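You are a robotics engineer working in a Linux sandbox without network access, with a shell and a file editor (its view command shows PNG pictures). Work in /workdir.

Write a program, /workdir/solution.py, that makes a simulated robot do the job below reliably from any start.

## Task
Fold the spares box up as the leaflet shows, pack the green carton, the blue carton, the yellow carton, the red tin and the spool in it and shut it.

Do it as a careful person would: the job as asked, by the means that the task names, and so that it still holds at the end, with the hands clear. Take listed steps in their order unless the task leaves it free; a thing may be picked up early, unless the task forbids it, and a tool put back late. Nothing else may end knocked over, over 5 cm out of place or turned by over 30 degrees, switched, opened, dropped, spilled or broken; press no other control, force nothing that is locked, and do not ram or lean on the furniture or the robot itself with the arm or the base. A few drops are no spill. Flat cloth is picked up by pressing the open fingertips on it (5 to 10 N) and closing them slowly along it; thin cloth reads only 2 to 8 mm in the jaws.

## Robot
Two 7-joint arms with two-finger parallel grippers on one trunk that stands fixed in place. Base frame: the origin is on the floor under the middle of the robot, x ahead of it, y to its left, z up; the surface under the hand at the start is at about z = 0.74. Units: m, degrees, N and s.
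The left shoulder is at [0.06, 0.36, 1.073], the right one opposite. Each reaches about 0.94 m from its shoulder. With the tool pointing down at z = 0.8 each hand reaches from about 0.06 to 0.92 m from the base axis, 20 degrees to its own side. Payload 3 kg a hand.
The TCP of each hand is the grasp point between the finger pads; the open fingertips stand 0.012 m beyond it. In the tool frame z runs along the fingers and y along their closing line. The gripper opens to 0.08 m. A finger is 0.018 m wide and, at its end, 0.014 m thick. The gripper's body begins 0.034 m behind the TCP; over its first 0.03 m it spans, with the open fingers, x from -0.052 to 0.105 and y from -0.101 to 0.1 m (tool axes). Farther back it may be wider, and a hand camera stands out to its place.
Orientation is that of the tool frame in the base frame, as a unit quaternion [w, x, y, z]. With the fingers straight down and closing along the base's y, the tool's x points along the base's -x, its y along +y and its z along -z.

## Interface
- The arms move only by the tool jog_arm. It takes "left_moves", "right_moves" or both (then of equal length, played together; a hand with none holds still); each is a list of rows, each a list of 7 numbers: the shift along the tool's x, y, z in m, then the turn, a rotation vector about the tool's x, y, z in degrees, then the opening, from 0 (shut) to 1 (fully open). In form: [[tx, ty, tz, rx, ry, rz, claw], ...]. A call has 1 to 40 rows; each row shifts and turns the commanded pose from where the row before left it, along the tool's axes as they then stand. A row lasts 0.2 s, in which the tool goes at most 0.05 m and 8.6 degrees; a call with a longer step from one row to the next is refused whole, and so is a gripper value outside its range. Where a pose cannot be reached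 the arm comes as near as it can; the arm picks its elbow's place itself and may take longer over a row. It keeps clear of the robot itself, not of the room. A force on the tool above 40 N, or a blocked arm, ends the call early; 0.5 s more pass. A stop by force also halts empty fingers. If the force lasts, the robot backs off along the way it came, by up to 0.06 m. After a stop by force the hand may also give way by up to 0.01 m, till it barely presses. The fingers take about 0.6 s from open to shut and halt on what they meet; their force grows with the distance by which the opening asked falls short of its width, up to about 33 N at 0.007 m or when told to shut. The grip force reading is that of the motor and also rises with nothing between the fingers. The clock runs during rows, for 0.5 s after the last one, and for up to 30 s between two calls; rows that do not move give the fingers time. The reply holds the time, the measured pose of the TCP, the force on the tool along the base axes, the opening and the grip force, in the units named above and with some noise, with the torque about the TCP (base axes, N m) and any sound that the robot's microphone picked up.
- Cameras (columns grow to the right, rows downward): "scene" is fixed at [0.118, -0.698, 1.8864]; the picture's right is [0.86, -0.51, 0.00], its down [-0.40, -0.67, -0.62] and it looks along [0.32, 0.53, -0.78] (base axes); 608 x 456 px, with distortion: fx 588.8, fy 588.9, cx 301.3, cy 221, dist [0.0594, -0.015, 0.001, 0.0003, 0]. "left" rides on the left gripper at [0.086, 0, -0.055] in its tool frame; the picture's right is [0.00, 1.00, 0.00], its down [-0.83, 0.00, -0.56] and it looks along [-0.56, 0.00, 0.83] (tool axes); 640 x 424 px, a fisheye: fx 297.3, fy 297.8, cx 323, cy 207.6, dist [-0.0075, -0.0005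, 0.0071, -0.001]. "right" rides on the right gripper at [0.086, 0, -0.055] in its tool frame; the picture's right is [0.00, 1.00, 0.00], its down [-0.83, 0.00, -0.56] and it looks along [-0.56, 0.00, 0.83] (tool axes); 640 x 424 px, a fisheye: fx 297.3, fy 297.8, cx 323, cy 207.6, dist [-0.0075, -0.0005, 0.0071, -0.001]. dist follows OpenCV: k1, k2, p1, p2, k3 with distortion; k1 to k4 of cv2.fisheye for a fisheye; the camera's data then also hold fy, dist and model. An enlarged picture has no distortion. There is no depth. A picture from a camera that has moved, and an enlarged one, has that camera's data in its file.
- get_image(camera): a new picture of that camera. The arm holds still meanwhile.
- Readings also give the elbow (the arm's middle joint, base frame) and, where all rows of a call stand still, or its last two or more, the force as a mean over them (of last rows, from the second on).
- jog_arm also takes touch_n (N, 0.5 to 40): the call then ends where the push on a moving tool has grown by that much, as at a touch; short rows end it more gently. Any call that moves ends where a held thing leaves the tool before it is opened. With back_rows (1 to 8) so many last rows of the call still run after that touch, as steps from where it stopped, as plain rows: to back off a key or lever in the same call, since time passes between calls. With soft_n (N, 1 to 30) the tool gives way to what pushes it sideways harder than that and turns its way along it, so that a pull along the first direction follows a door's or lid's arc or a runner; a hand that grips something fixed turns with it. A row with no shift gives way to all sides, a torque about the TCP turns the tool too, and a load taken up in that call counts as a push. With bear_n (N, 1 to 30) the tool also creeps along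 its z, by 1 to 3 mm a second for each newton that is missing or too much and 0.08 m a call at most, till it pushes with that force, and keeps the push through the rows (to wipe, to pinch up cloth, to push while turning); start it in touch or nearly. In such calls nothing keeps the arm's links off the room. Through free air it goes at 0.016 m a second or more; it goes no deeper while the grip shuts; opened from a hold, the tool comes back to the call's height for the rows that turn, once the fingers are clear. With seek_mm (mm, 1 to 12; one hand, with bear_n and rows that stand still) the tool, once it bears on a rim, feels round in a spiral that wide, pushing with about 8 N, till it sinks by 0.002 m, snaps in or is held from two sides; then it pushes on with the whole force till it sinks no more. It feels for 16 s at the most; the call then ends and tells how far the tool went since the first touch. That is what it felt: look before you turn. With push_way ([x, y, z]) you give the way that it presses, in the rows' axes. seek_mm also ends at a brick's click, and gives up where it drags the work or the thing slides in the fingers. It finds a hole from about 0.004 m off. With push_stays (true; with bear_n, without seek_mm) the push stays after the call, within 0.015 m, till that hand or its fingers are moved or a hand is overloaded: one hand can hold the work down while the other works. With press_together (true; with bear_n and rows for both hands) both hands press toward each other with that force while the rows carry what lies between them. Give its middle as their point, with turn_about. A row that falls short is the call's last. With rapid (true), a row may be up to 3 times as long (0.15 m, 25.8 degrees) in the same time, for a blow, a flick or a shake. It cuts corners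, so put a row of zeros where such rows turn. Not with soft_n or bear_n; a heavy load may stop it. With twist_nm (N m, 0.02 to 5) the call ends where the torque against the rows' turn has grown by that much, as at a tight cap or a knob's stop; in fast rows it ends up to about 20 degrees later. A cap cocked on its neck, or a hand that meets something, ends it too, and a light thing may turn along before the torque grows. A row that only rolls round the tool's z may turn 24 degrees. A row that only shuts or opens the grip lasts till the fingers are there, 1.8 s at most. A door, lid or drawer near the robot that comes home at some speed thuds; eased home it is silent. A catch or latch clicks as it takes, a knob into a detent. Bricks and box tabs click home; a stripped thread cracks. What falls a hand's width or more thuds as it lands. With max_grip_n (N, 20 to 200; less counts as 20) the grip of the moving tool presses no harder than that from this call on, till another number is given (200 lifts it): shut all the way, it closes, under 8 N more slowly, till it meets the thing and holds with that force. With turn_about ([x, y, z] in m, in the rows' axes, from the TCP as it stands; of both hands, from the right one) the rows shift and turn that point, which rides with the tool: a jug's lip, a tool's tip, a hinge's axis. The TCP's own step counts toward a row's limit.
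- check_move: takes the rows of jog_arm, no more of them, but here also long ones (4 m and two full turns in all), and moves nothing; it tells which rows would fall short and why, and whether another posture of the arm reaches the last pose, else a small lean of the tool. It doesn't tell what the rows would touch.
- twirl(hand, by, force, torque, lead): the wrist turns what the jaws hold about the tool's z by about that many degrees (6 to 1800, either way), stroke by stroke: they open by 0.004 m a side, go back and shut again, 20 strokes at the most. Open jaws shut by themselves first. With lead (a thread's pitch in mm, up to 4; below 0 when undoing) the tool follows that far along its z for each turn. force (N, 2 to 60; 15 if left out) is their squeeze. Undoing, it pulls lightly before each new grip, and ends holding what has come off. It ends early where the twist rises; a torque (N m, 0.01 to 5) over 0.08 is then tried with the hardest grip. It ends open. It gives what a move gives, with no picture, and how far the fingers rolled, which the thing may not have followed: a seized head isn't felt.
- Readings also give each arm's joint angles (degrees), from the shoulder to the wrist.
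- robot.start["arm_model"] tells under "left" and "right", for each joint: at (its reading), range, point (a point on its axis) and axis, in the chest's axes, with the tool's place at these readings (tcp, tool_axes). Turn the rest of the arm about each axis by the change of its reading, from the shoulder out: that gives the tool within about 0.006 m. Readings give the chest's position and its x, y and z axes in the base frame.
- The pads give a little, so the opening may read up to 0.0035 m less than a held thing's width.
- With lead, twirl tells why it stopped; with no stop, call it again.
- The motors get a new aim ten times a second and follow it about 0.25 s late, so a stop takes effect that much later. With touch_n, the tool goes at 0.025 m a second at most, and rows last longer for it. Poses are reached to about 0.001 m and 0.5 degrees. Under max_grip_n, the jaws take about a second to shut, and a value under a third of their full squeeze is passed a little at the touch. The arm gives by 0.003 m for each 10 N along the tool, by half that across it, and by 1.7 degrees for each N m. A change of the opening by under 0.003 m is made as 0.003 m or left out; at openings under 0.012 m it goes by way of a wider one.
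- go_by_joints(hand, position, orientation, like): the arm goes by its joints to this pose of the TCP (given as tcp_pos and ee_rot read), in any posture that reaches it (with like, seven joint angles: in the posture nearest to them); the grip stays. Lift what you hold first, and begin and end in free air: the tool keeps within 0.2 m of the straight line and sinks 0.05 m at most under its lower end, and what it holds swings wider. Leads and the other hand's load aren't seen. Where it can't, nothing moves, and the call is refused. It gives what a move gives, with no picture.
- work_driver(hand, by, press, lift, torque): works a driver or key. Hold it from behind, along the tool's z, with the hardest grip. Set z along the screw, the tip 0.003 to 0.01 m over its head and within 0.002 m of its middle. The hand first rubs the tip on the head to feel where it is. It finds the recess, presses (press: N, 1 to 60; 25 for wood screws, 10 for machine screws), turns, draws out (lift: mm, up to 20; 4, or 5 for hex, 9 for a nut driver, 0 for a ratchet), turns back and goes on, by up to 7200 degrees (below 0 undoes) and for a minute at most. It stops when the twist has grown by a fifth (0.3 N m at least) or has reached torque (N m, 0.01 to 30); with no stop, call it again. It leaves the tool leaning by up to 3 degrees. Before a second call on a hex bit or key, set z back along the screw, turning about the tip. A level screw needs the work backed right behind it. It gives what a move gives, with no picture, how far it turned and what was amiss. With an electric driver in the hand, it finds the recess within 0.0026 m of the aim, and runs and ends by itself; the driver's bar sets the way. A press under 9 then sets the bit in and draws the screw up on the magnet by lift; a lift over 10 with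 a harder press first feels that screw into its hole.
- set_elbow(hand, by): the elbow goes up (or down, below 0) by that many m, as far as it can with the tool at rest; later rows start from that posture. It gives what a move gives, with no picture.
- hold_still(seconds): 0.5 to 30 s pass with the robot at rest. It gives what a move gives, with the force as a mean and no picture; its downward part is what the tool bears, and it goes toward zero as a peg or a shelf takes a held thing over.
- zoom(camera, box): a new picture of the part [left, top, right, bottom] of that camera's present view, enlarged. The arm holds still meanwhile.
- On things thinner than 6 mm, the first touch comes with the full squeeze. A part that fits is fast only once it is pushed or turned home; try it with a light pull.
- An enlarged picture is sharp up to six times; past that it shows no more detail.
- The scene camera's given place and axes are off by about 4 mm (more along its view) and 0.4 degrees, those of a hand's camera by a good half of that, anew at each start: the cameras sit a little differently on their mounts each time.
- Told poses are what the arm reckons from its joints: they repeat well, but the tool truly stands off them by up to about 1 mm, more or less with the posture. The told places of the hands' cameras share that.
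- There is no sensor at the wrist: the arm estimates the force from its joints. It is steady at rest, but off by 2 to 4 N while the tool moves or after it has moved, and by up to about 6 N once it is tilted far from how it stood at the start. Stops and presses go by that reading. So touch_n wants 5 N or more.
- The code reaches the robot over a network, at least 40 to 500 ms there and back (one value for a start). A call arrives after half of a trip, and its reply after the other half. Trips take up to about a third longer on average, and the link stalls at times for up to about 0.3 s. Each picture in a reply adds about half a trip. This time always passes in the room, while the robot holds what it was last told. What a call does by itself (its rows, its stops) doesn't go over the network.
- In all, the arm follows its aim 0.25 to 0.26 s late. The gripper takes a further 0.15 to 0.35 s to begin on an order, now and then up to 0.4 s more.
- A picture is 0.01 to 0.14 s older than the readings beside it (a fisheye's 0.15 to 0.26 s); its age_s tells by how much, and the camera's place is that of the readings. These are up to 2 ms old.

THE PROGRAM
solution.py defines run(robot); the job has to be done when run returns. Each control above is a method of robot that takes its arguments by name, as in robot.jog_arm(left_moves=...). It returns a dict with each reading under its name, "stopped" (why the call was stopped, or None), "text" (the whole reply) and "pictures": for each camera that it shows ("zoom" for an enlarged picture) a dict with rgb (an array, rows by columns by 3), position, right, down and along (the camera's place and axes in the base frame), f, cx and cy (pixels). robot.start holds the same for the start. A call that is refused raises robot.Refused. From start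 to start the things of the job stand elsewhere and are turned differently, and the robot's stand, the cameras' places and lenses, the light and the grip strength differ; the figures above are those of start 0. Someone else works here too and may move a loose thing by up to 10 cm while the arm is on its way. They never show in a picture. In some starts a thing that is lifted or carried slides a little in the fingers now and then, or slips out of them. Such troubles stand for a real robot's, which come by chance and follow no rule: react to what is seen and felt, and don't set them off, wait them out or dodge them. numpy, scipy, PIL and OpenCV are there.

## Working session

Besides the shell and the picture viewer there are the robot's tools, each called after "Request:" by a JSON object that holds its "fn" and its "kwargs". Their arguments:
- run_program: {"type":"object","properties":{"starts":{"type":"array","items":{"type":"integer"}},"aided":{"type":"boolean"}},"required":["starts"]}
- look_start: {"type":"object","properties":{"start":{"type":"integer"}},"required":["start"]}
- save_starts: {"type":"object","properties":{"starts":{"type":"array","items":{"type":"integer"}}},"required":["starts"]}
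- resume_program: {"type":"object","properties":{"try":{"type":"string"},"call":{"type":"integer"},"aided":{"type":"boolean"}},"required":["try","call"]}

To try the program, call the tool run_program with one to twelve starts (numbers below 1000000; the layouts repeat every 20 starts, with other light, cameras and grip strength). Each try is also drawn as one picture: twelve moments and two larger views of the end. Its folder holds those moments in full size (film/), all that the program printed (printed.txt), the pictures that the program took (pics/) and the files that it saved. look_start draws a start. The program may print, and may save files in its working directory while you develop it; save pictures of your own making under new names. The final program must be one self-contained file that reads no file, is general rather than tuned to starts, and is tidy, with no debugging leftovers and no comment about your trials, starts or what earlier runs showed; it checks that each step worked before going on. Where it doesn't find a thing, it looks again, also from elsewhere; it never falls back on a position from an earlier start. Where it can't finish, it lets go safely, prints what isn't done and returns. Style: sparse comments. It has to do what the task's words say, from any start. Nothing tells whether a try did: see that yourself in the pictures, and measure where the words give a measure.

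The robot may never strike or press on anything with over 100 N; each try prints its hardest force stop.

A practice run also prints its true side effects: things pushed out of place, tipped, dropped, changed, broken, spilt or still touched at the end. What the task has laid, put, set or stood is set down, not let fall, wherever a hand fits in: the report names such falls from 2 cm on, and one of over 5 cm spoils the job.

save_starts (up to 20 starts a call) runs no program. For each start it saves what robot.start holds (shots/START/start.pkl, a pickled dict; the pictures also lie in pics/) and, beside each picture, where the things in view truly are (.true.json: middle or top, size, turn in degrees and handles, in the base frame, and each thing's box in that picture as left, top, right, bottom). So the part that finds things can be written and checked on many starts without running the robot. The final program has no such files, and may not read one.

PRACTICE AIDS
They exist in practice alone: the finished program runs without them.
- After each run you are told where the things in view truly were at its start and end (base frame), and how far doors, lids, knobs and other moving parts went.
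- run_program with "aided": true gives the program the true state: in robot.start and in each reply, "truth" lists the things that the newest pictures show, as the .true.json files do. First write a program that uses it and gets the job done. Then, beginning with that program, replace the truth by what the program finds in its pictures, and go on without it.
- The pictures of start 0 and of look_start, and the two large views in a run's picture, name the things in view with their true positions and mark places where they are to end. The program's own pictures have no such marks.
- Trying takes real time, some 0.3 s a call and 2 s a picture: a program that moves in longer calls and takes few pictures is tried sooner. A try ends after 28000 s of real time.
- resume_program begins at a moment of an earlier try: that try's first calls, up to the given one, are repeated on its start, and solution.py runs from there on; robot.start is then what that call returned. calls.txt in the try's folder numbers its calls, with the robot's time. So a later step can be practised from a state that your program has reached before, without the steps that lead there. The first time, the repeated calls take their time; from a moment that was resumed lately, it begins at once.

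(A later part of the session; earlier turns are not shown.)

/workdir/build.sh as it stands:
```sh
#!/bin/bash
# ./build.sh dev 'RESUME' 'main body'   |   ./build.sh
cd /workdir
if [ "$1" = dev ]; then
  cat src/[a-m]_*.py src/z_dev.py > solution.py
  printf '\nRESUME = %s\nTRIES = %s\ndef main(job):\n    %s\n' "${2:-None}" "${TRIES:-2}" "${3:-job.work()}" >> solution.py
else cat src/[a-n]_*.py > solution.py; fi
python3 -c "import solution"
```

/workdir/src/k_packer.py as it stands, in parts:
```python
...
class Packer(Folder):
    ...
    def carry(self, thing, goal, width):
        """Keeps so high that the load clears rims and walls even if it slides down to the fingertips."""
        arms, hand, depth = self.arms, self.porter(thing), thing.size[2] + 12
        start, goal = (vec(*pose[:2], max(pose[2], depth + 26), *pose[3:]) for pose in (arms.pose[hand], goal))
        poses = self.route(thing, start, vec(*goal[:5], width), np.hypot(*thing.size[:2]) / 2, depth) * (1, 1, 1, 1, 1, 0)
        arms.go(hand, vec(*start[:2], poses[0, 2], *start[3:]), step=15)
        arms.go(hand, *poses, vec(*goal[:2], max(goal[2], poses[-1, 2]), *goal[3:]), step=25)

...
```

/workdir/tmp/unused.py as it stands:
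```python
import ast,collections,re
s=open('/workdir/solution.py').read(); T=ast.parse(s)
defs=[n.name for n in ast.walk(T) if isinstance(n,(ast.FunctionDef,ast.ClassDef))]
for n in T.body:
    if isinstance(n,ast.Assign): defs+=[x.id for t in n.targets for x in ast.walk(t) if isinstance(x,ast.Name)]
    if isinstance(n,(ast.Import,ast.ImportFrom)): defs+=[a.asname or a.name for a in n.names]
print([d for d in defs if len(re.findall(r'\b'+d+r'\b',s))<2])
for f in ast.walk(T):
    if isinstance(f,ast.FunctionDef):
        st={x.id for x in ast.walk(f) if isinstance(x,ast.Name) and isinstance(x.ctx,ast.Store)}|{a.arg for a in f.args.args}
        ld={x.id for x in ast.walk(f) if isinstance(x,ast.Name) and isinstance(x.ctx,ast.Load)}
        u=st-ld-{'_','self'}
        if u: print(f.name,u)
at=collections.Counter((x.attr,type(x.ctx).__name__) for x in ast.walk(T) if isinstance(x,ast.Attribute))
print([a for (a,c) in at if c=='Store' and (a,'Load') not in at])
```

```bash
cd /workdir && cat src/a_base.py src/m_job.py src/n_main.py src/f_things.py
```

```text
"""Folds a mailer box from its flat blank, packs five things in it and shuts it.

Lengths are in mm with z measured from the table, angles are in degrees. A hand's
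pose is (x, y, z, heading, lean, gap): the fingers point down, the camera stands out
toward the heading, and the wrist leans the same way.
"""
from contextlib import suppress

import cv2
import numpy as np
from scipy import ndimage
from scipy.spatial.transform import Rotation

BASE = np.array([0., 0., -740.])
SHOULDER = {'left': np.array([60., 360., 333.]), 'right': np.array([60., -360., 333.])}
SIDE = {'left': 1, 'right': -1}
HANDS = tuple(SHOULDER)
OPEN = 80.
SWING = 67.
ELBOW_OUT, ELBOW_UP = [-125, 70, 116, 151, -60, 84, -20], [-11, -30, 0, 155, 0, 55, -61]


class Trouble(Exception):
    """A step did not go as meant; the hands withdraw and look again."""


class Slip(Trouble):
    """What the fingers held has left them."""


def vec(*values):
    return np.array(values, float)


def dot(a, b):
    return np.sum(a * b, -1)


def sin(angle):
    return np.sin(np.radians(angle))


def cos(angle):
    return np.cos(np.radians(angle))


def unit(angle):
    return np.stack([cos(angle), sin(angle)], -1)


def bearing(v):
    return np.degrees(np.arctan2(v[..., 1], v[..., 0]))


def wrap(angle, period=360):
    return (angle + period / 2) % period - period / 2


def spin(axis, angle):
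    return cv2.Rodrigues(np.radians(angle) * np.asarray(axis, float))[0]


def attitude(heading, lean):
    c, s, cl, sl = cos(heading), sin(heading), cos(lean), sin(lean)
    return np.array([[c * cl, s, -c * sl], [s * cl, -c, -s * sl], [-sl, 0, -cl]])


def hand_pose(point, heading, lean=0, gap=OPEN, corner=0):
    """The pose that puts the fingertips' end, taken `corner` toward the camera, at point."""
    return vec(*(point - attitude(heading, lean) @ vec(corner, 0, 12)), heading, lean, gap)


def wrist_turn(hand, pose):
    """How far the wrist is turned from the middle of its range, which ends at 164 either way."""
    return wrap(pose[..., 3] - bearing(pose[..., :2] - SHOULDER[hand][:2]) - SIDE[hand] * 88)


def unwound(hand, start, goal):
    """The goal, with its heading counted the way round that the wrist can turn from the start."""
    turned = wrist_turn(hand, goal) - wrist_turn(hand, start)
    return vec(*goal[:3], start[3] + turned + wrap(goal[3] - start[3] - turned), *goal[4:])


def slack(hand, tcp, way):
    """How far the wrist is from both ends of its reach with the fingers pointing that way."""
    arm = tcp - 207 * way - SHOULDER[hand]
    across = arm - dot(arm, way)[..., None] * way
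    stretch = np.linalg.norm(arm - 88 * across / np.linalg.norm(across, axis=-1, keepdims=True), axis=-1)
    return np.minimum(699 - stretch, np.linalg.norm(arm[..., :2], axis=-1) - 342)


def eased(hand, pose):
    """The pose, shifted along the arm if that would have to stretch or cramp for it."""
    arm = pose[:2] - SHOULDER[hand][:2]
    missing = max(0, 8 - slack(hand, pose[:3], attitude(*pose[3:5])[:, 2])) * np.sign(np.linalg.norm(arm) - 520)
    return vec(*pose[:2] - missing * unit(bearing(arm)), *pose[2:])


def other_hand(hand):
    return HANDS[1 - HANDS.index(hand)]


class Arms:
    """Moves the hands by poses and keeps track of what they were last told."""

    def __init__(self, robot):
        self.robot = robot
        self.reply = robot.start
        self.aim, self.pose, self.pressing, self.clicks = {}, {}, (None, 0), 0
        for hand in HANDS:
            self.pose[hand] = vec(0, 0, 0, 0, 0, min(OPEN, self.gap(hand)))
            self.sync(hand)

    def position(self, hand):
        return np.array(self.reply[hand + '_tcp_pos']) * 1000 + BASE

    def rotation(self, hand):
        w, x, y, z = self.reply[hand + '_ee_rot']
        return Rotation.from_quat([x, y, z, w]).as_matrix()

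    def gap(self, hand):
        return self.reply[hand + '_finger_gap'] * 1000

    def force(self, hand):
        return np.array(self.reply.get(hand + '_mean force', self.reply[hand + '_contact_force']))

    def sync(self, hand):
        p, R = self.aim[hand] = self.position(hand), self.rotation(hand)
        heading = bearing(R[:, 0])
        lean = np.degrees(np.arcsin(-R[:2, 2] @ unit(heading)))
        self.pose[hand] = vec(*p, heading, lean, self.pose[hand][5])

    def row(self, hand, pose):
        p, R = self.aim[hand]
        q, Q = self.aim[hand] = pose[:3], attitude(*pose[3:5])
        self.pose[hand] = pose
        turn = np.degrees(Rotation.from_matrix(R.T @ Q).as_rotvec())
        return [*map(float, R.T @ (q - p) / 1000), *map(float, turn), float(pose[5] / OPEN)]

    def jog(self, rows, **options):
        """Plays the rows; tells whether an awaited touch ended them."""
        for i in range(0, len(next(iter(rows.values()))), 40):
            try:
                self.reply = self.robot.jog_arm(**{h + '_moves': r[i:i + 40] for h, r in rows.items()}, **options)
                stopped, text = self.reply['stopped'], self.reply['text']
            except self.robot.Refused as refusal:
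                stopped, text, options = str(refusal), '', {}
            self.clicks += sum(line.count('click') for line in text.splitlines() if line.startswith('heard'))
            if stopped or 'out of reach' in text:
                for hand in HANDS:
                    self.sync(hand)
                if stopped and 'touch_n' in options and 'held thing' not in stopped:
                    return True
                raise (Slip if 'held thing' in (stopped or '') else Trouble)(stopped or 'a pose was out of reach')
        return False

    def follow(self, paths, step=40, turn=7, wait=0, **options):
        """Leads the hands in step through paths of equal length."""
        rows = {hand: [] for hand in paths}
        for goals in zip(*paths.values()):
            legs = {}
            for hand, goal in zip(paths, goals):
                start = vec(*self.pose[hand][:5], goal[5])
                leg = goal - start
                leg[3] = wrap(leg[3])
                legs[hand] = start, leg
            need = max(max(np.linalg.norm(d[:3]) / step, np.hypot(*d[3:5]) / turn) for _, d in legs.values())
            count = max(1, int(np.ceil(need - 1e-6)))
            for hand, (start, leg) in legs.items():
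                rows[hand] += [self.row(hand, start + leg * (i + 1) / count) for i in range(count)]
        for hand in rows:
            rows[hand] += [[0.] * 6 + [float(self.pose[hand][5] / OPEN)]] * wait
        return self.jog(rows, **options)

    def go(self, hand, *poses, **options):
        return self.follow({hand: poses}, **options)

    def cross(self, goals, height=0, wait=0):
        """Up, across in short legs that keep the hands apart and the elbows outward, and down."""
        starts, legs = {}, {}
        for hand, goal in goals.items():
            up, over = self.pose[hand].copy(), unwound(hand, self.pose[hand], goal)
            up[2] = over[2] = max(height, up[2], over[2])
            starts[hand], legs[hand] = up, over - up
        count = 1 + int(max(np.linalg.norm(leg[:4] * (1, 1, 0, 1.5)) for leg in legs.values()) / 150)

        def at(hand, share):
            pose = starts[hand] + legs[hand] * (*[share] * 5, share > 0)
            pose[1] += SIDE[hand] * 45 * sin(180 * share) * (len(goals) - 1)
            return eased(hand, pose)

        for i in range(count):
            self.follow({hand: [at(hand, 0)] * (i == 0) + [at(hand, (i + 1) / count)] for hand in goals})
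            for hand in goals:
                self.spread(hand)
        self.follow({hand: [goal] for hand, goal in goals.items()}, wait=wait)
        for hand in goals:
            self.settle(hand, wait)

    def settle(self, hand, wait=0):
        """Makes up for a shortfall that the arm has kept without saying so."""
        goal, (p, R) = self.pose[hand], self.aim[hand]
        turned = np.degrees(Rotation.from_matrix(R.T @ self.rotation(hand)).magnitude())
        if max(np.linalg.norm(p - self.position(hand)), 2 * turned) > 3.2 and np.linalg.norm(self.force(hand)) < 9:
            self.sync(hand)
            self.go(hand, goal, step=8, wait=wait)

    def park(self, hand, heading=None, out=430):
        self.cross({hand: vec(430, out * SIDE[hand], 270, heading or self.pose[hand][3], 0, self.pose[hand][5])})

    def spread(self, hand):
        """Swings the elbow outward, which keeps the wrist bent and the forearms apart; fails from a wrong posture."""
        elbow = np.array(self.reply[hand + '_elbow']) * 1000 + BASE - SHOULDER[hand]
        line = self.position(hand) - 207 * self.rotation(hand)[:, 2] - SHOULDER[hand]
        slope = np.degrees(np.arcsin(line[2] / np.linalg.norm(line)))
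        up, out, _ = elbow @ attitude(bearing(line), -90 - slope)
        swing, joints = bearing(vec(up, -SIDE[hand] * out)), self.reply[hand + '_joint angles']
        if min(swing, joints[1], joints[5]) < 6:
            return False
        if abs(swing - SWING) > 7:
            rise = (np.hypot(up, out) * cos(SWING) - up) * cos(slope)
            with suppress(self.robot.Refused):
                self.reply = self.robot.set_elbow(hand=hand, by=float(rise / 1000))
            self.sync(hand)
        return True

    def rearrange(self, hand, like):
        """Parks an arm and gives it that posture."""
        self.park(hand, 130 * SIDE[hand])
        with suppress(self.robot.Refused):
            self.reply = self.robot.go_by_joints(hand=hand, position=self.reply[hand + '_tcp_pos'],
                                                 orientation=self.reply[hand + '_ee_rot'], like=like)
        self.sync(hand)

    def fly(self, goals, height=0, wait=0):
        """Crosses to the goals, from a sound posture."""
        for hand in goals:
            if not self.spread(hand):
                self.rearrange(hand, ELBOW_OUT)
        self.cross(goals, height, wait)

    def shifted(self, hand, dz=0, gap=None):
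        pose = self.pose[hand] + vec(0, 0, dz, 0, 0, 0)
        if gap is not None:
            pose[5] = gap
        return pose

    def grip(self, hand, gap, wait=2, **options):
        self.go(hand, self.shifted(hand, gap=gap), wait=wait, **options)

    def press(self, hand, force):
        """Bears straight down; the push stays until the hand is moved."""
        self.pressing = hand, force
        way = self.aim[hand][1].T @ vec(0, 0, -1)
        self.jog({hand: [[0.] * 6 + [float(self.pose[hand][5] / OPEN)]] * 5},
                 bear_n=force, push_stays=True, push_way=list(map(float, way)))
        self.sync(hand)

    def release(self, hand, up=30):
        """Takes a push off slowly, and learns where the free hand is aimed."""
        for _ in range(3):
            try:
                self.go(hand, self.shifted(hand, up), step=4, wait=2)
                return self.sync(hand)
            except Trouble:
                up = min(up, 12)
        raise Trouble('a hand could not be lifted')


class Frame:
    """The box's axes: x toward the side nearer the robot, y toward the lid."""

    def __init__(self, place, mirror):
        self.place, self.mirror = np.array(place, float), mirror
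        self.origin = vec(*place[:2], 0)
        self.axes = spin((0, 0, 1), place[2]) * vec(mirror, 1, 1)

    def world(self, points):
        return self.origin + np.asarray(points, float) @ self.axes.T

    def local(self, points):
        return (points - self.origin) @ self.axes

    def heading(self, heading):
        return self.place[2] + (heading if self.mirror > 0 else 180 - heading)

    def pose(self, point, heading, lean=0, gap=OPEN, corner=0):
        return hand_pose(self.world(point), self.heading(heading), lean, gap, corner)


class Job(Packer):
    seated, stand = False, None
    to_do = ('fold the walls', 'fold up the lid', 'pack the things', 'shut the lid')

    def step(self, what, stance, panel, done, act, tries=4):
        """Looks, acts and looks again until the step is seen to be done."""
        for attempt in range(tries + 1):
            try:
                self.look(stance, panel if attempt else None)
                if done():
                    return
                if attempt < tries:
                    act()
            except Trouble as trouble:
                print(f'{what}: {trouble}')
                self.withdraw()
        raise Trouble(f'could not {what}')

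    def withdraw(self):
        for hand in sorted(HANDS, key=lambda hand: hand == self.arms.pressing[0]):
            with suppress(Trouble):
                if self.arms.gap(hand) < 15:
                    self.arms.grip(hand, 25)
                self.arms.release(hand, 25)
            with suppress(Trouble):
                away = vec(0, 30 * SIDE[hand], 60, 0, 0, 0) * (self.arms.pose[hand][2] < 300)
                self.arms.go(hand, eased(hand, self.arms.pose[hand] + away))

    def make_room(self, *stages):
        for _ in range(3):
            goal = better_place(self.room, stages, self.box, self.folds)
            if goal is None:
                return
            try:
                self.slide(goal)
            except Trouble as trouble:
                print(f'slide the box: {trouble}')
                self.withdraw()
            self.look(LID_UP if self.folds['back'] > 10 else (-90,))

    def fold_walls(self):
        folds = self.folds
        self.make_room('sides', 'near ears', 'far ears', 'front')
        for name in ('near side', 'far side'):
            self.step(f'raise the {name}', (0,), name, lambda: folds[name] > 68, lambda: self.raise_side(name))
        for name in EARS:
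            self.make_room(*['near ears'] * ('near' in name), 'far ears', 'front')
            self.step(f'turn in the {name}', (-90,), name, lambda: folds[name] > 72, lambda: self.turn_ear(name))
        self.make_room('front')
        self.step('raise the front wall', (-90,), 'front', lambda: folds['front'] > 22, self.raise_front)
        self.close_front()

    def close_front(self):
        folds = self.folds
        self.step('roll the front wall', (-90,), 'front',
                  lambda: folds['front'] > 80 and folds['top'] + folds['inner'] > 165, self.roll_front)
        self.step('seat the front wall', (-90,), 'front', lambda: self.seated, self.seat_front)
        folds.update(dict.fromkeys(WALLED, 89.5))
        self.loose = [name for name in self.loose if name not in WALLED]

    def fold_lid(self):
        folds = self.folds
        self.make_room('wings', 'lid')
        for name in ('far wing', 'near wing'):
            self.step(f'raise the {name}', (0, 160), name, lambda: folds[name] > 35, lambda: self.raise_wing(name))
            self.step(f'crease the {name}', (0, 160), name, lambda: folds[name] > 77, lambda: self.crease_wing(name))
        self.make_room('lid')
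        self.step('fold the flap', (0, 160), 'flap', lambda: folds['flap'] > 36, self.raise_flap)
        self.step('raise the back wall', (-90, 90, 240), 'back', lambda: folds['back'] > 18, self.raise_lid)

    def next_to_pack(self):
        """The first thing that is not seen in its slot, with the hand above it; one that fell comes first."""
        self.look(LID_UP)
        if self.is_aside() and not any(thing.astray for thing in self.things):
            self.slide(self.stand)
            self.look(LID_UP)
        for thing in sorted(self.things, key=lambda thing: not thing.astray):
            if self.is_packed(thing) and not thing.tumbled:
                if self.spot_near(thing, self.views, 40) and self.is_packed(thing):
                    continue
            self.find(thing)
            if not self.is_packed(thing):
                return thing

    def fill(self):
        self.stand = self.box
        for _ in range(50):
            try:
                thing = self.next_to_pack()
                if thing is None:
                    return
                if self.is_inside(thing) and thing.misses % 3 == 2:
                    self.make_room('corners')
                    self.draw_clear(thing)
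                else:
                    self.stow(thing)
            except Trouble as trouble:
                print(f'pack: {trouble}')
                self.withdraw()
                if max(thing.misses for thing in self.things) > 15:
                    break
        left_out = [f'the {thing.name}' for thing in self.things if not self.is_packed(thing)]
        raise Trouble('could not pack ' + ', '.join(left_out))

    def shut(self):
        def attempt():
            self.make_room('lid')
            self.shut_lid()

        self.step('shut the lid', LID_UP, 'back', lambda: self.folds['back'] + self.folds['lid'] > 174, attempt)

    def work(self):
        for stage in (self.fold_walls, self.fold_lid, self.fill, self.shut):
            stage()
            self.to_do = self.to_do[1:]


def run(robot):
    job = Job(robot)
    try:
        job.survey()
        job.work()
    except Trouble as trouble:
        print(f'Not done: {trouble}. Still to do: {", ".join(job.to_do)}.')
        job.withdraw()
    for hand in HANDS:
        with suppress(Trouble):
            job.arms.park(hand)


WHITE = (0., -0.26, 0.)
# In packing order: name, size, colour counted from the table's, and place across the box.
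THINGS = (('blue carton', (48, 36, 26), (-0.25, -0.95, -0.05), 38),
          ('yellow carton', (40, 32, 24), (0.05, 0.65, 0.26), -42),
          ('red tin', (44, 44, 22), (-0.6, 0.62, -0.56), 39),
          ('spool', (42, 42, 24), WHITE, -42),
          ('green carton', (75, 28, 26), (-0.3, -0.4, 0.26), -4))


def likeness(tones, colour):
    """How much each cell shows this colour, paler or deeper."""
    chroma, wanted = tones[..., 1:] - np.float32(WHITE[1:]), np.float32(colour[1:]) - np.float32(WHITE[1:])
    if colour != WHITE:
        chroma *= np.clip(np.linalg.norm(wanted) / (np.linalg.norm(chroma, axis=-1, keepdims=True) + 1e-6), 0.6, 1.5)
    off = (chroma - wanted) / np.float32((0.2 if colour == WHITE else 0.33, 0.14))
    return np.exp(np.minimum(tones[..., 0] - colour[0], 0.2) - dot(off, off))


def stencil(size, yaw, cell, label):
    """A soft mask that weighs a thing's top against its surroundings, or a label against its border."""
    half = int((np.hypot(*size[:2]) / 2 + 9) / cell)
    points = np.moveaxis(np.mgrid[-half:half + 1, -half:half + 1], 0, -1) * cell
    x, y = abs(points @ unit(yaw)), abs(points @ unit(yaw + 90))
    top = np.hypot(x, y) - size[0] / 2 if size[0] == size[1] else np.maximum(x - size[0] / 2, y - size[1] / 2)
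    borders = (np.maximum(x - 0.43 * size[0], y - 0.32 * size[1]), top) if label else (top, top - 7)
    inner, outer = (np.clip(0.5 - d / cell, 0, 1) for d in borders)
    return (inner / inner.sum() - (outer - inner) / (outer - inner).sum()).astype(np.float32)


def square(centre, half, cell):
    return np.moveaxis(np.mgrid[-half:half + cell:cell, -half:half + cell:cell], 0, -1) + centre[:2]


class Thing:
    """One of the things to pack, with its place and its size as it lies."""

    def __init__(self, name, size, colour, across):
        self.name, self.upright, self.size, self.colour, self.across = name, size, size, colour, across
        self.round, self.long = size[0] == size[1], size[0] > 60
        self.place, self.home, self.misses, self.ruled_out = vec(0, 0, 0), None, 0, []
        self.tumbled = self.astray = self.by_rim = False

    def lies(self):
        a, b, c = self.upright
        return [(a, b, c), (a, c, b), (b, c, a)][:3 - self.round if self.tumbled else 1]

    def outline(self):
        half = vec(*self.size[:2]) / 2
        ring = unit(np.arange(0, 360, 15))
        ring = ring * half if half[0] == half[1] else np.clip(1.42 * ring, -1, 1) * half
        return Frame(self.place, 1).world(lifted(ring, self.size[2] + 4))

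    def scan(self, view, size, grid, yaws, others, room):
        """The best (score, x, y, yaw) for a top of this size on a grid of points."""
        cell, height = grid[1, 0, 0] - grid[0, 0, 0], min(size[2], 32 if self.round else 80) + 3.5
        pixels = view.project(lifted(grid, height))
        tones = fetch(view.tones, pixels) - view.table
        seen = view.sees(pixels) & (np.linalg.norm(grid - view.eye[:2], axis=-1) < 1.7 * view.eye[2])
        seen = ndimage.minimum_filter(seen, int(0.8 * size[1] / cell))
        if room:
            behind = grid + (grid - view.eye[:2]) * height / (view.eye[2] - height)
            seen &= np.minimum(room.read(room.tall, grid), room.read(room.tall, behind)) > 6
        for place in self.ruled_out:
            seen &= np.linalg.norm(grid - place[:2], axis=-1) > 40
        colour, white = likeness(tones, self.colour), likeness(tones, WHITE)
        for other in others:
            colour *= np.linalg.norm(grid - other.place[:2], axis=-1) > 22 * (self.colour == WHITE)
        if self.round and (self.tumbled or self.colour != WHITE):  # lettering and the spool's waist are filled in
            disc = cv2.getStructuringElement(cv2.MORPH_ELLIPSE, [int(14 / cell) * 2 + 1] * 2)
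            colour = cv2.morphologyEx(colour, cv2.MORPH_CLOSE, disc)
        best = (0, 0, 0, 0)
        for yaw in yaws[:1] if size[0] == size[1] else yaws:
            score = 0
            if self.round or self.tumbled:
                score = cv2.filter2D(colour, -1, stencil(size, yaw, cell, False))
            if not self.round and size[0] == self.upright[0]:
                mask = stencil(size, yaw, cell, True)
                border, label = (np.maximum(cv2.filter2D(image, -1, mask), 0) for image in (-colour, white))
                score = np.maximum(score, 1.4 * np.sqrt(border * label))
            at = np.unravel_index(np.argmax(score * seen), seen.shape)
            best = max(best, (score[at] * seen[at], *grid[at], yaw))
        return best

    def spot(self, views, grid, others, room, least):
        """Takes the place and the lie that the views show best and agree on; tells whether they show it at all."""
        found = []
        for view in views:
            for size in self.lies():
                score, *place = self.scan(view, size, grid, np.arange(0, 180, 12), others, room)
                if score > 0:
                    close = square(place, size[0] / 2 + 24, 0.6)
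                    score, *place = self.scan(view, size, close, place[2] + np.arange(-9, 9.1, 1.5), others, room)
                if score > least:
                    found.append((score, vec(*place), size, view))

        def backing(candidate):
            score, place, _, view = candidate
            near = [(s, v) for s, p, _, v in found if v is not view and np.linalg.norm(p[:2] - place[:2]) < 25]
            return score + sum({v: s for s, v in sorted(near, key=lambda pair: pair[0])}.values()) / 2

        if found:
            _, self.place, self.size, _ = max(found, key=backing)
        return bool(found)
```

```bash
cd /workdir && cat src/j_folder.py src/h_eyes.py
```

```text
class Finger:
    """A hand working at one panel, led by its fingertips' inner corner: (outward, height, lean)."""

    def __init__(self, arms, box, hand, heading, aside=0, gap=OPEN):
        self.arms, self.box, self.hand, self.heading, self.gap = arms, box, hand, heading, gap
        self.origin, self.out = vec(0, aside, 1), vec(*unit(heading), 0)

    def pose(self, x, z, lean=0):
        return self.box.pose(self.origin + x * self.out + (0, 0, z), self.heading, lean, self.gap, -9)

    def go(self, points, **options):
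        return self.arms.go(self.hand, *(self.pose(*p) for p in points), **options)

    def push(self):
        return self.arms.force(self.hand) @ self.box.axes @ self.out

    def height(self):
        return self.arms.position(self.hand)[2] - 12 - self.table

    def feel_table(self, x):
        for _ in range(3):
            self.go([(x, 4.5)])
            if self.go([(x, -5)], step=0.8, touch_n=4):
                height = self.arms.position(self.hand)[2] - 12
                if abs(height - 1) < 2.5:
                    self.origin[2] = self.table = height
                    return self.arms.press(*self.arms.pressing)  # a hard touch takes the other hand's push off
        raise Trouble('the table was not felt where it should be')

    def preload(self, edge, force):
        """Skims the table up to a flat panel's cut edge and presses on it; tells how far in the finger is aimed."""
        self.go([(edge + 4, 2.5)], step=3, wait=1)
        self.go([(edge + 2, SKIM + 0.5)], step=1, wait=2)
        idle, depth = self.push(), 4
        self.origin[2] -= np.clip(self.height() - SKIM - 0.5, -0.3, 1)
        self.go([(edge + 1.5, SKIM)], step=1)
        while True:
            self.go([(edge - depth, SKIM)], step=1, wait=2)
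            missing = force - (self.push() - idle)
            if missing < 1.5 or depth > 10:
                return depth
            depth += min(3, missing / 1.6)

    def turn_up(self, hinge, length, start, end, leaning=((45, 110), (0, 20)), dwell=0):
        """Folds a panel from `start` to `end`; a flat one is first lifted by friction on its edge."""
        edge, depth = hinge + length, 4
        if start < 9:
            self.feel_table(edge + 9)
            depth = self.preload(edge, 14)
            self.go([(hinge - depth + length * (cos(a) - a / 400), SKIM + length * sin(a)) for a in (8, 16, 24, 32)])
            self.go([(edge + 7, 0.4 * length), (edge + 7, 4)])
            depth = min(self.preload(edge, 7), 9)

        def arc(angle):
            lean = np.interp(angle, *leaning)
            if angle < 90 - lean:
                overlap = np.interp(angle, (10, 80), (6, 9))
                point = length * unit(angle) + 1.5 * unit(angle - 90) - overlap * unit(90 - lean)
            else:
                point = (length - np.interp(angle, (120, 170), (9, 6))) * unit(angle) + 1.5 * unit(angle - 90)
            return hinge + point[0] - np.interp(angle, (30, 80), (depth, 1)), max(1.5 + point[1], 2.2), lean

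        first = max(18 if length < 60 else 9, start - 10)
        if start >= 9:
            self.go([(edge + 9, arc(first)[1])])
        self.go([arc(a) for a in (*np.arange(first, end, 9), end)], step=8 if length < 60 else 12, wait=5 * dwell)
        self.go([arc(a) for a in np.arange(end - 15, 0.45 * end - 15, -18)], step=15)
        self.go([(edge + 9, length + 30, 5)])

    def flatten(self, hinge, length, start, end):
        """Presses a raised panel over onto its neighbour, so that it will stay upright."""
        def arc(angle):
            x, z = (length - 7) * unit(angle) + 1.5 * unit(angle - 90)
            return hinge + x, 1.5 + z, np.interp(angle, (120, 165), (15, 0))

        x, z, lean = arc(start - 10)
        self.go([(x + 12, length + 20, lean), (x + 12, z, lean)])
        self.go([arc(a) for a in (*np.arange(start - 10, end, 15), end)], step=8, wait=5)
        self.arms.settle(self.hand, 5)
        self.go([arc(a) for a in (160, 140, 120, 100, 80, 65)] + [(hinge + 20, length + 30, 15)], step=12)


SKIM = 1.1
WALLED = ('front', 'top', 'inner', 'near side', 'far side', 'near front ear', 'far front ear')
SLIP = (1.1, 1.1, 1.2)


class Folder(Eyes):
    """The hand work on the box."""

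    def finger(self, role, *args):
        return Finger(self.arms, self.box, self.hand(role), *args)

    def hold(self, role, point, heading, lean, force, gap=OPEN, other=None):
        """Pins the box with the fingertips, while the other hand goes to watch and sees that it is still there."""
        arms, hand = self.arms, self.hand(role)

        def above(height):
            return self.box.pose(vec(*point) + (0, 0, height), heading, lean, gap, 9)

        arms.fly({hand: above(75), **({} if other is None else {self.hand(1 - role): other})})
        if arms.go(hand, above(4), touch_n=12):
            raise Trouble('the holding hand met something early')
        arms.go(hand, above(-1), step=0.8)
        arms.press(hand, force)
        if arms.force(hand)[2] < force - 7:
            raise Trouble('the holding hand found no support')
        if other is not None:
            self.confirm(self.hand(1 - role))

    def let_go(self, role):
        self.arms.release(self.hand(role), 20)
        self.arms.go(self.hand(role), self.arms.shifted(self.hand(role), 55))

    def slide(self, goal):
        """Slides the box over the table: by its front wall once that stands, else under both hands' fingertips."""
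        arms, start = self.arms, self.box
        walled = self.folds['inner'] > 60

        def at(share, height, gap=30):
            box = Frame(start.place + share * (goal.place - start.place) * (1 if walled else SLIP), start.mirror)
            if walled:
                return {self.hand(FRONT): box.pose((0, -65.5, 28 + height), 0, 0, gap)}
            return {self.hand(FRONT): box.pose((0, -135 if self.folds['front'] < 5 else -15, CARD + height), -90),
                    self.hand(LID): box.pose((0, 200, CARD + height), 90)}

        def lead(*waypoints, **options):
            return arms.follow({hand: [poses[hand] for poses in waypoints] for hand in waypoints[0]}, **options)

        if walled:
            arms.park(self.hand(LID))
        arms.fly(at(0, 75))
        if lead(at(0, 30), at(0, 4), touch_n=12):
            raise Trouble('a hand met something early')
        height, gap = (4, 6) if walled else (-5.5, OPEN)
        lead(at(0, height, gap), step=0.8, wait=4)
        self.move_box(goal)
        lead(*(at(share, height, gap) for share in np.linspace(0.1, 1, 10)), step=6 if walled else 2.5, turn=2)
        lead(at(1, 6), step=4, wait=4)
        lead(at(1, 75))

    def raise_side(self, name):
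        role = FRONT if name == 'near side' else LID
        watch = self.finger(role, 180 * role).pose(125, 150)
        self.hold(1 - role, (-50 * cos(180 * role), 0, CARD), 180 - 180 * role, 20, 26, other=watch)
        finger = self.finger(role, 180 * role)
        finger.go([(142, 50)])
        finger.turn_up(SIDE_X, 41.8, self.folds[name], 157, dwell=4)
        self.let_go(1 - role)

    def turn_ear(self, name):
        """Swings an ear in with one finger and pinches it back against its side."""
        sx, sy = (1 if 'near' in name else -1), (1 if 'back' in name else -1)
        role, arms, gap = (LID if sy > 0 else FRONT), self.arms, 44
        hand, watch = self.hand(role), self.box.pose((sx * 30, sy * 110, 170), sy * 90, 0, gap)
        self.hold(1 - role, (0, -sy * 145, CARD), -sy * 90, 10, 22, other=watch)

        def at(x, y, angle, lean, z=8, gap=gap):
            return self.box.pose((sx * x, sy * y, z), bearing(unit(angle) * (sx, sy)), lean, gap, -9)

        def swing(angle, off=0, z=8):
            turn = np.clip(angle, 42, 90)
            x, y = (SIDE_X, EAR_Y) + 33.25 * unit(angle + 90) + (1.5 + off) * unit(angle) - gap / 2 * unit(turn + 90)
            return at(x, y, turn, 14 - max(angle - 90, 0) / 8, z)

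        arms.fly({hand: swing(0, 30, 75)})
        arms.go(hand, swing(0, 30), swing(0, 16))
        arms.go(hand, *map(swing, (*range(0, 91, 10), 100, 115, 130)), at(SIDE_X, 30, 90, 8), step=10)
        arms.go(hand, at(87, 30, 90, 8, gap=21), wait=2)
        arms.go(hand, at(SIDE_X, 30, 90, 8), wait=2)
        arms.go(hand, *map(swing, (130, 110, 90)), swing(90, 12), swing(90, 12, 75), step=15)
        arms.go(hand, at(98, 0, 90, 0, 75), at(98, 0, 90, 0, 30))
        arms.go(hand, at(70, 0, 90, 0, 30), step=6, wait=5)
        arms.go(hand, at(90, 0, 90, 0, 30), at(90, 0, 90, 0, 75), step=10)
        self.let_go(1 - role)

    def raise_front(self):
        self.hold(LID, (0, 15, CARD), 90, 8, 26, other=self.finger(FRONT, -90).pose(165, 150))
        finger = self.finger(FRONT, -90)
        finger.go([(171, 100)])
        finger.turn_up(WALL_Y, 93.2, self.folds['front'], 90, ((20, 70), (0, 25)))
        self.let_go(LID)

    def roll_front(self):
        """Rolls the wall top and the inner wall over the ears, and draws the tabs to their slots."""
        arms, hand, gap = self.arms, self.hand(FRONT), 44
        self.hold(LID, (0, 180, CARD), 90, 15, 22, other=self.box.pose((0, -150, 170), -90, 0, gap))

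        def at(y, z):
            return self.box.pose((0, y - gap / 2, z), 0, 0, gap)

        def roll(front, inner, radius=36):
            def out(angle):
                return unit(180 - angle)
            top = min(max(inner - front - 12, 0.7 * (inner - front)), 90)
            point = (-WALL_Y, 1.5) + 43 * out(front) + 7 * out(front + top) + 1.5 * out(inner - 90)
            if inner < 109:
                return at(*point + 40 * out(inner) - (40.5 - radius) * out(109) - (13.5, 0))
            if inner <= 180:
                return at(*point + radius * out(inner) - (13.5, 0))
            return at(*point + np.interp(inner, (180, 230), (radius - 13.5, 28)) * out(inner))

        front, curl = self.folds['front'], self.folds['top'] + self.folds['inner']
        if curl < 28:  # a first, steep stroke breaks the creases
            over = [at(-80, 80), at(-68, 76), at(-59, 68), at(-55, 59), at(-54, 48), at(-54, 44)]
            first = max(front - 8, 14)
            arms.fly({hand: at(-172, 130)})
            arms.go(hand, at(-172, 93 * sin(first) + 2))
            arms.go(hand, *(roll(a, a + 14, 33) for a in np.linspace(first, 77, 6)), *over[:3], step=12)
            arms.go(hand, *over[3:], step=6)
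            arms.go(hand, *over[-2::-1], at(-135, 76), step=12)
        path = [(47, 86), (55, 100), (62, 114), (69, 128), (76, 141),
                (80, 160), (82, 180), (83, 195), (84, 210), (85, 225)]
        if curl > 70:  # a roll that has sprung open is drawn back over the ears
            path = [(front, front + curl - 15), (60, 60 + curl), (80, 75 + curl), (100, 83 + curl), (100, 208), (90, 225)]
        arms.fly({hand: roll(*path[0])})
        arms.go(hand, *(roll(*angles) for angles in path), step=6)
        self.let_go(LID)
        self.pinch_front((35, 22, 0), (22, 22, 0), (32, 14, -10), (30, 9.5, -21))
        self.folds.update(dict.fromkeys(WALLED, 89))

    def pinch_front(self, *way_in):
        """Squeezes the inner wall upright, then guides it while the hand's heel drives the tabs into their slots."""
        arms, hand = self.arms, self.hand(FRONT)

        def move(gap, z, lean=-21, step=5):
            with suppress(Slip):
                arms.go(hand, self.box.pose((-9, -65.5, z), 0, lean, gap, -9), step=step, wait=4)

        for pose in way_in:
            move(*pose)
        arms.clicks = 0
        for _ in range(3):
            for gap in (16, 0, 7.5):
                move(gap, 9.5)
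            move(7.5, -2, step=0.8)
            if arms.clicks:
                break
        move(20, 8)
        move(OPEN, 10)
        move(OPEN, 80, 0, 30)

    def seat_front(self):
        """Presses the wall top level; tabs that have not clicked home yet are led to their slots first."""
        arms, hand = self.arms, self.hand(FRONT)
        arms.fly({hand: self.box.pose((0, -65.5, 80), 0, 0, 40), self.hand(LID): self.box.pose((0, 170, 200), 90)})
        self.confirm(self.hand(LID), 4)
        if not arms.clicks:
            self.pinch_front((40, 9.5))
        arms.go(hand, self.box.pose((0, -65, 80), -90))
        if arms.go(hand, self.box.pose((0, -65, 53), -90), touch_n=12):
            raise Trouble('the front wall stands too high')
        arms.go(hand, self.box.pose((0, -65, 36), -90), step=0.8, wait=2)
        self.seated = arms.clicks > 0 and arms.force(hand)[2] > 12
        self.let_go(FRONT)

    def wing_finger(self, name, hold_x):
        role = FRONT if name == 'near wing' else LID
        watch = self.finger(role, 180 * role, 188, 28).pose(125, 150)
        self.hold(1 - role, (-hold_x * cos(180 * role), 188, CARD), 180 - 180 * role, 20, 26, 28, watch)
        return role, self.finger(role, 180 * role, 188, 28)

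    def raise_wing(self, name):
        role, finger = self.wing_finger(name, 50)
        finger.go([(130, 45)])
        finger.turn_up(WING_X, 34.3, self.folds[name], 126)
        self.let_go(1 - role)

    def crease_wing(self, name):
        other = 'near wing' if name == 'far wing' else 'far wing'
        role, finger = self.wing_finger(name, 82 if self.folds[other] < 10 else 66)
        finger.flatten(WING_X, 34.3, self.folds[name], 170)
        self.let_go(1 - role)

    def raise_flap(self):
        """Folds the flap only part way: sprung against the front wall it keeps the lid shut."""
        self.look((-90, 120))
        self.hold(FRONT, (0, 150, CARD), -90, 25, 26, other=self.finger(LID, 90).pose(280, 140, 12))
        finger = self.finger(LID, 90)
        finger.go([(283, 45)])
        finger.turn_up(FLAP_Y, 34, self.folds['flap'], 117, ((45, 110), (0, 25)))
        self.let_go(FRONT)

    def lift_lid(self):
        """Draws the lid up straight by its flap, so that the back wall's crease gives before the lid's own."""
        arms, hand, start = self.arms, self.hand(LID), vec(self.folds['back'], self.folds['lid'])

        def at(share, gap=0, up=9):
            back, lid = start + share * ((68, start[1] / 3) - start)
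            y, z = (WALL_Y, 1.5) + 43 * unit(back) + 128 * unit(back + lid)
            return self.box.pose((0, y, z + up), 180, 0, gap)

        arms.go(hand, at(0, 60, 80), at(0, 60), step=20)
        with suppress(Trouble):  # the pinch may jolt the holding hand
            arms.grip(hand, 0)
        arms.press(self.hand(FRONT), 24)
        with suppress(Trouble):
            arms.go(hand, *map(at, np.linspace(0.1, 1, 10)), step=8, wait=5)
        with suppress(Slip):
            arms.go(hand, *map(at, np.linspace(0.8, 0.45, 4)), step=15)
        arms.grip(hand, OPEN)
        arms.go(hand, arms.shifted(hand, 70))

    def raise_lid(self):
        self.hold(FRONT, (0, -35, CARD), -90, 18, 8, other=self.finger(LID, 90).pose(280, 190))
        self.lift_lid()
        finger = self.finger(LID, 90)
        finger.go([(290, 150, 10)])
        finger.go([(280, 50, 22), (275, 10, 22)], wait=2)
        arc = [(*(WALL_Y, 1.5) + (171 - np.interp(a, (10, 40, 90), (3, 9, 16))) * unit(a)
                + np.interp(a, (6, 20, 68), (8, 12, 2)) * unit(a - 90), 22)
               for a in (6, 10, 14, 18, 22, 26, 32, 38, 44, 50, 58, 66, 74, 82, 90, 96, 102)]
        finger.go(arc[:-3], step=20)
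        with suppress(Trouble):  # the other arm may be in the way of the last stretch
            finger.go(arc[-3:], step=20, wait=5)
        finger.go([(100, 160, 22), (160, 135, 22), (220, 105, 22), (265, 105, 22), (265, 190, 10)], step=25)
        self.let_go(FRONT)

    def lid_point(self, back, lid):
        """Where a finger pushes the lid from behind."""
        radius = np.interp(back + lid, (50, 94, 108, 150), (122, 112, 104, 62))
        clear = 1.5 + np.interp(back + lid, (20, 68), (12, 0))
        return (*(WALL_Y, 0.5) + 43 * unit(back) + radius * unit(back + lid) + clear * unit(back + lid - 90), 22)

    def shut_lid(self):
        """Swings the lid over and tucks it in; the pushing finger leaves the way it came, in case the lid follows."""
        arms, pusher, guide = self.arms, self.finger(LID, 90), self.finger(FRONT, -90)
        back, lid = self.folds['back'], self.folds['lid']
        if back + lid > 135:
            arms.fly({guide.hand: guide.pose(120, 110, 20), pusher.hand: pusher.pose(60, 170, 22)})
            self.tuck_flap()
            return pusher.go([(60, 170, 22), (200, 190, 10)], step=15)
        self.hold(FRONT, (0, -66, 46), -90, 45, 24, other=pusher.pose(250, 200))
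        totals = np.linspace(back + lid - 6, 135, 9)
        backs = np.minimum(back + 0.85 * (totals - back - lid), 89)
        arc = list(map(self.lid_point, backs, totals - backs))
        x, z, lean = arc[0]
        pusher.go([(x + 45, 190, lean), (x + 45, z, lean)])
        try:
            pusher.go(arc, step=15)
            arms.release(guide.hand, 20)
            guide.go([(88, 68, 35), (120, 110, 20)])
            self.tuck_flap()
        finally:
            _, y, z = self.box.local(arms.position(pusher.hand))
            pusher.go([point for point in arc[::-1] if point[0] > y or point[1] > z] + [(x + 45, 170, lean)], step=12)

    def tuck_flap(self):
        """Leads the flap behind the front wall, deeper if it lands on it, and presses the lid home."""
        arms, hand = self.arms, self.hand(LID)
        if self.finger(LID, 90).go([self.lid_point(89, 56), self.lid_point(89, 66)], touch_n=22):
            raise Trouble('a wing caught on a side')
        self.folds.update(back=89, lid=65)
        self.move_box(self.confirm(self.hand(FRONT), 14, ('front', 'near side', 'far side')))
        guide, ready = self.finger(FRONT, -90), arms.pose[hand]
        guide.go([(105, 68, 8), (92, 68, 8)])
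        for reach in (57.5, 54.5, 51.5):
            guide.go([(70, 57, 8), (reach, 49, 8)], step=4, wait=1)
            arms.go(hand, arms.shifted(hand, -22), step=3, wait=1, touch_n=28)
            guide.go([(63, 49, 8)], step=0.7, wait=1)
            if arms.position(hand)[2] < 66:
                break
            arms.go(hand, ready, step=3)
        else:
            raise Trouble('the flap did not go in')
        guide.go([(90, 54, 8), (170, 120, 8)])
        arms.go(hand, arms.shifted(hand, -3), step=3, wait=1)
        arms.go(hand, arms.shifted(hand, 20), step=3)
        self.folds.update(back=88, lid=93, flap=87)


EARS = ('near front ear', 'near back ear', 'far front ear', 'far back ear')
TABLE = np.stack(np.meshgrid(np.arange(240, 950, 2.5), np.arange(-720, 720, 2.5), indexing='ij'), -1)


class Eyes:
    """Keeps `box`, `folds` and `things` up to date from the hands' cameras."""

    def __init__(self, robot):
        self.robot, self.arms = robot, Arms(robot)
        self.mounts = {hand: np.zeros(6) for hand in HANDS}
        self.folds, self.loose = dict.fromkeys(NAMES[1:], 0.), NAMES[1:]
        self.box = self.room = self.last_look = None
        self.table, self.views = {hand: np.zeros(3, np.float32) for hand in HANDS}, []
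        self.things = [Thing(*data) for data in THINGS]

    def hand(self, role):
        return HANDS[::self.box.mirror][role]

    def snap(self, hand):
        arms, other = self.arms, other_hand(hand)
        picture = self.robot.get_image(camera=hand)['pictures'][hand]
        view = View(hand, picture, self.mounts[hand], self.table[hand], arms.gap(hand))
        view.leave_out(arms.position(other), arms.rotation(other))
        return view

    def views_from(self, poses):
        self.arms.fly({hand: eased(hand, pose) for hand, pose in poses.items()}, wait=2)
        return [self.snap(hand) for hand in poses]

    def overview(self, x=370, y=190, z=380, turn=0):
        return self.views_from({hand: vec(x, s * y, z, 180 - s * turn, 0, OPEN) for hand, s in zip(HANDS, (1, -1))})

    def watch(self, heading, y=10, z=200):
        """Both hands look at the box, facing each other."""
        return self.views_from({self.hand(role): self.box.pose((*(0, y) + 125 * unit(h), z), h)
                                for role, h in ((FRONT, heading), (LID, heading + 180))})

    def survey(self):
        """Finds the blank, fits the cameras' mounts to it, and finds the things and what is in the way."""
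        for shift in (0, 50, -30):
            views = self.overview(540 + shift, 260, 340, 10) + self.overview(370 + shift)
            fit, box, _ = fit_box(views, likely_places(views[2:], Frame((560, 0, 180), 1), {}, 180, 330), {}, None, ())
            if fit > 0.12:
                break
        else:
            raise Trouble('the blank was not found')
        self.box = Frame(box.place, 1 if cos(box.place[2]) < 0 else -1)
        self.box = calibrate(views + self.watch(-90), self.box, self.mounts)
        for view in views[2:]:
            view.table[:] = table_tones(*from_above(view))
        self.search_table(views, self.things)
        self.room = Room(views, [thing.place for thing in self.things])
        for thing in self.things:
            thing.home = thing.place

    def search_table(self, views, things):
        for thing in sorted(things, key=lambda thing: thing.round):
            thing.spot(views, TABLE, self.others(thing), self.room, 0.1)

    def spot_near(self, thing, views, radius):
        return thing.spot(views, square(thing.place, radius, 2), self.others(thing), self.room, 0.3)

    def others(self, thing):
        return [other for other in self.things if other is not thing]

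    def is_inside(self, thing, margin=0):
        return np.all(abs(self.box.local(vec(*thing.place[:2], 0))[:2]) < vec(SIDE_X, WALL_Y) + margin)

    def move_box(self, box):
        """Takes a new place for the box, and so for what is in it."""
        for thing in filter(self.is_inside, self.things):
            x, y, yaw = thing.place
            thing.place = vec(*box.world(self.box.local(vec(x, y, 0)))[:2], yaw + box.place[2] - self.box.place[2])
        self.box = box

    def look(self, stance, moved=None):
        """Finds the box again, and how a panel that was moved now stands."""
        if self.last_look == (stance, self.arms.reply['t']):
            return
        lost = False
        for _ in range(5):
            views = self.views = self.overview() if lost else self.watch(*stance)
            fit, box, folds = fit_box(views, [self.box], self.folds, moved, self.loose)
            if fit < 0.3:
                guesses = [box] + likely_places(views, self.box, self.folds, 44, 150 + 100 * lost)
                fit, box, folds = fit_box(views, guesses, self.folds, moved, self.loose)
            settled = not lost and np.linalg.norm(box.origin - self.box.origin) < 35
            lost = fit < 0.22 - 0.07 * lost
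            if not lost:
                self.move_box(box)
                if settled:
                    self.last_look = stance, self.arms.reply['t']
                    return self.folds.update(folds)
        raise Trouble('the box was not found')

    def confirm(self, hand, allowed=8, panels=NAMES):
        """Makes sure from where a hand is that the box has stayed in place."""
        self.arms.go(hand, self.arms.pose[hand], wait=1)
        views = [self.snap(hand)]
        guesses = self.box, search_place(views, self.box, self.folds, panels)
        box = max((refine(views, guess, self.folds, (), panels)[0] for guess in guesses),
                  key=lambda box: agreement(views, box, self.folds, panels))
        shift = np.linalg.norm((box.place - self.box.place) * (1, 1, 2))
        if shift > allowed or agreement(views, box, self.folds, panels) < 0.15:
            raise Trouble('the box is not where it was')
        return box
```

```bash
cd /workdir && sed -i 's/self.porter(thing), thing.size\[2\] + 12/self.porter(thing), thing.size[2] + 8/' src/k_packer.py && grep -n "thing.size\[2\] + 8" src/k_packer.py && ./build.sh && python3 tmp/unused.py; awk 'length>122' solution.py; wc -l solution.py; grep -n "open(\|pickle\|truth\|RESUME" solution.py; cp solution.py old/final_v4.py; cp -r src old/src_ctx12
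```

```text
191:        arms, hand, depth = self.arms, self.porter(thing), thing.size[2] + 8
[]
[]
1779 solution.py
```

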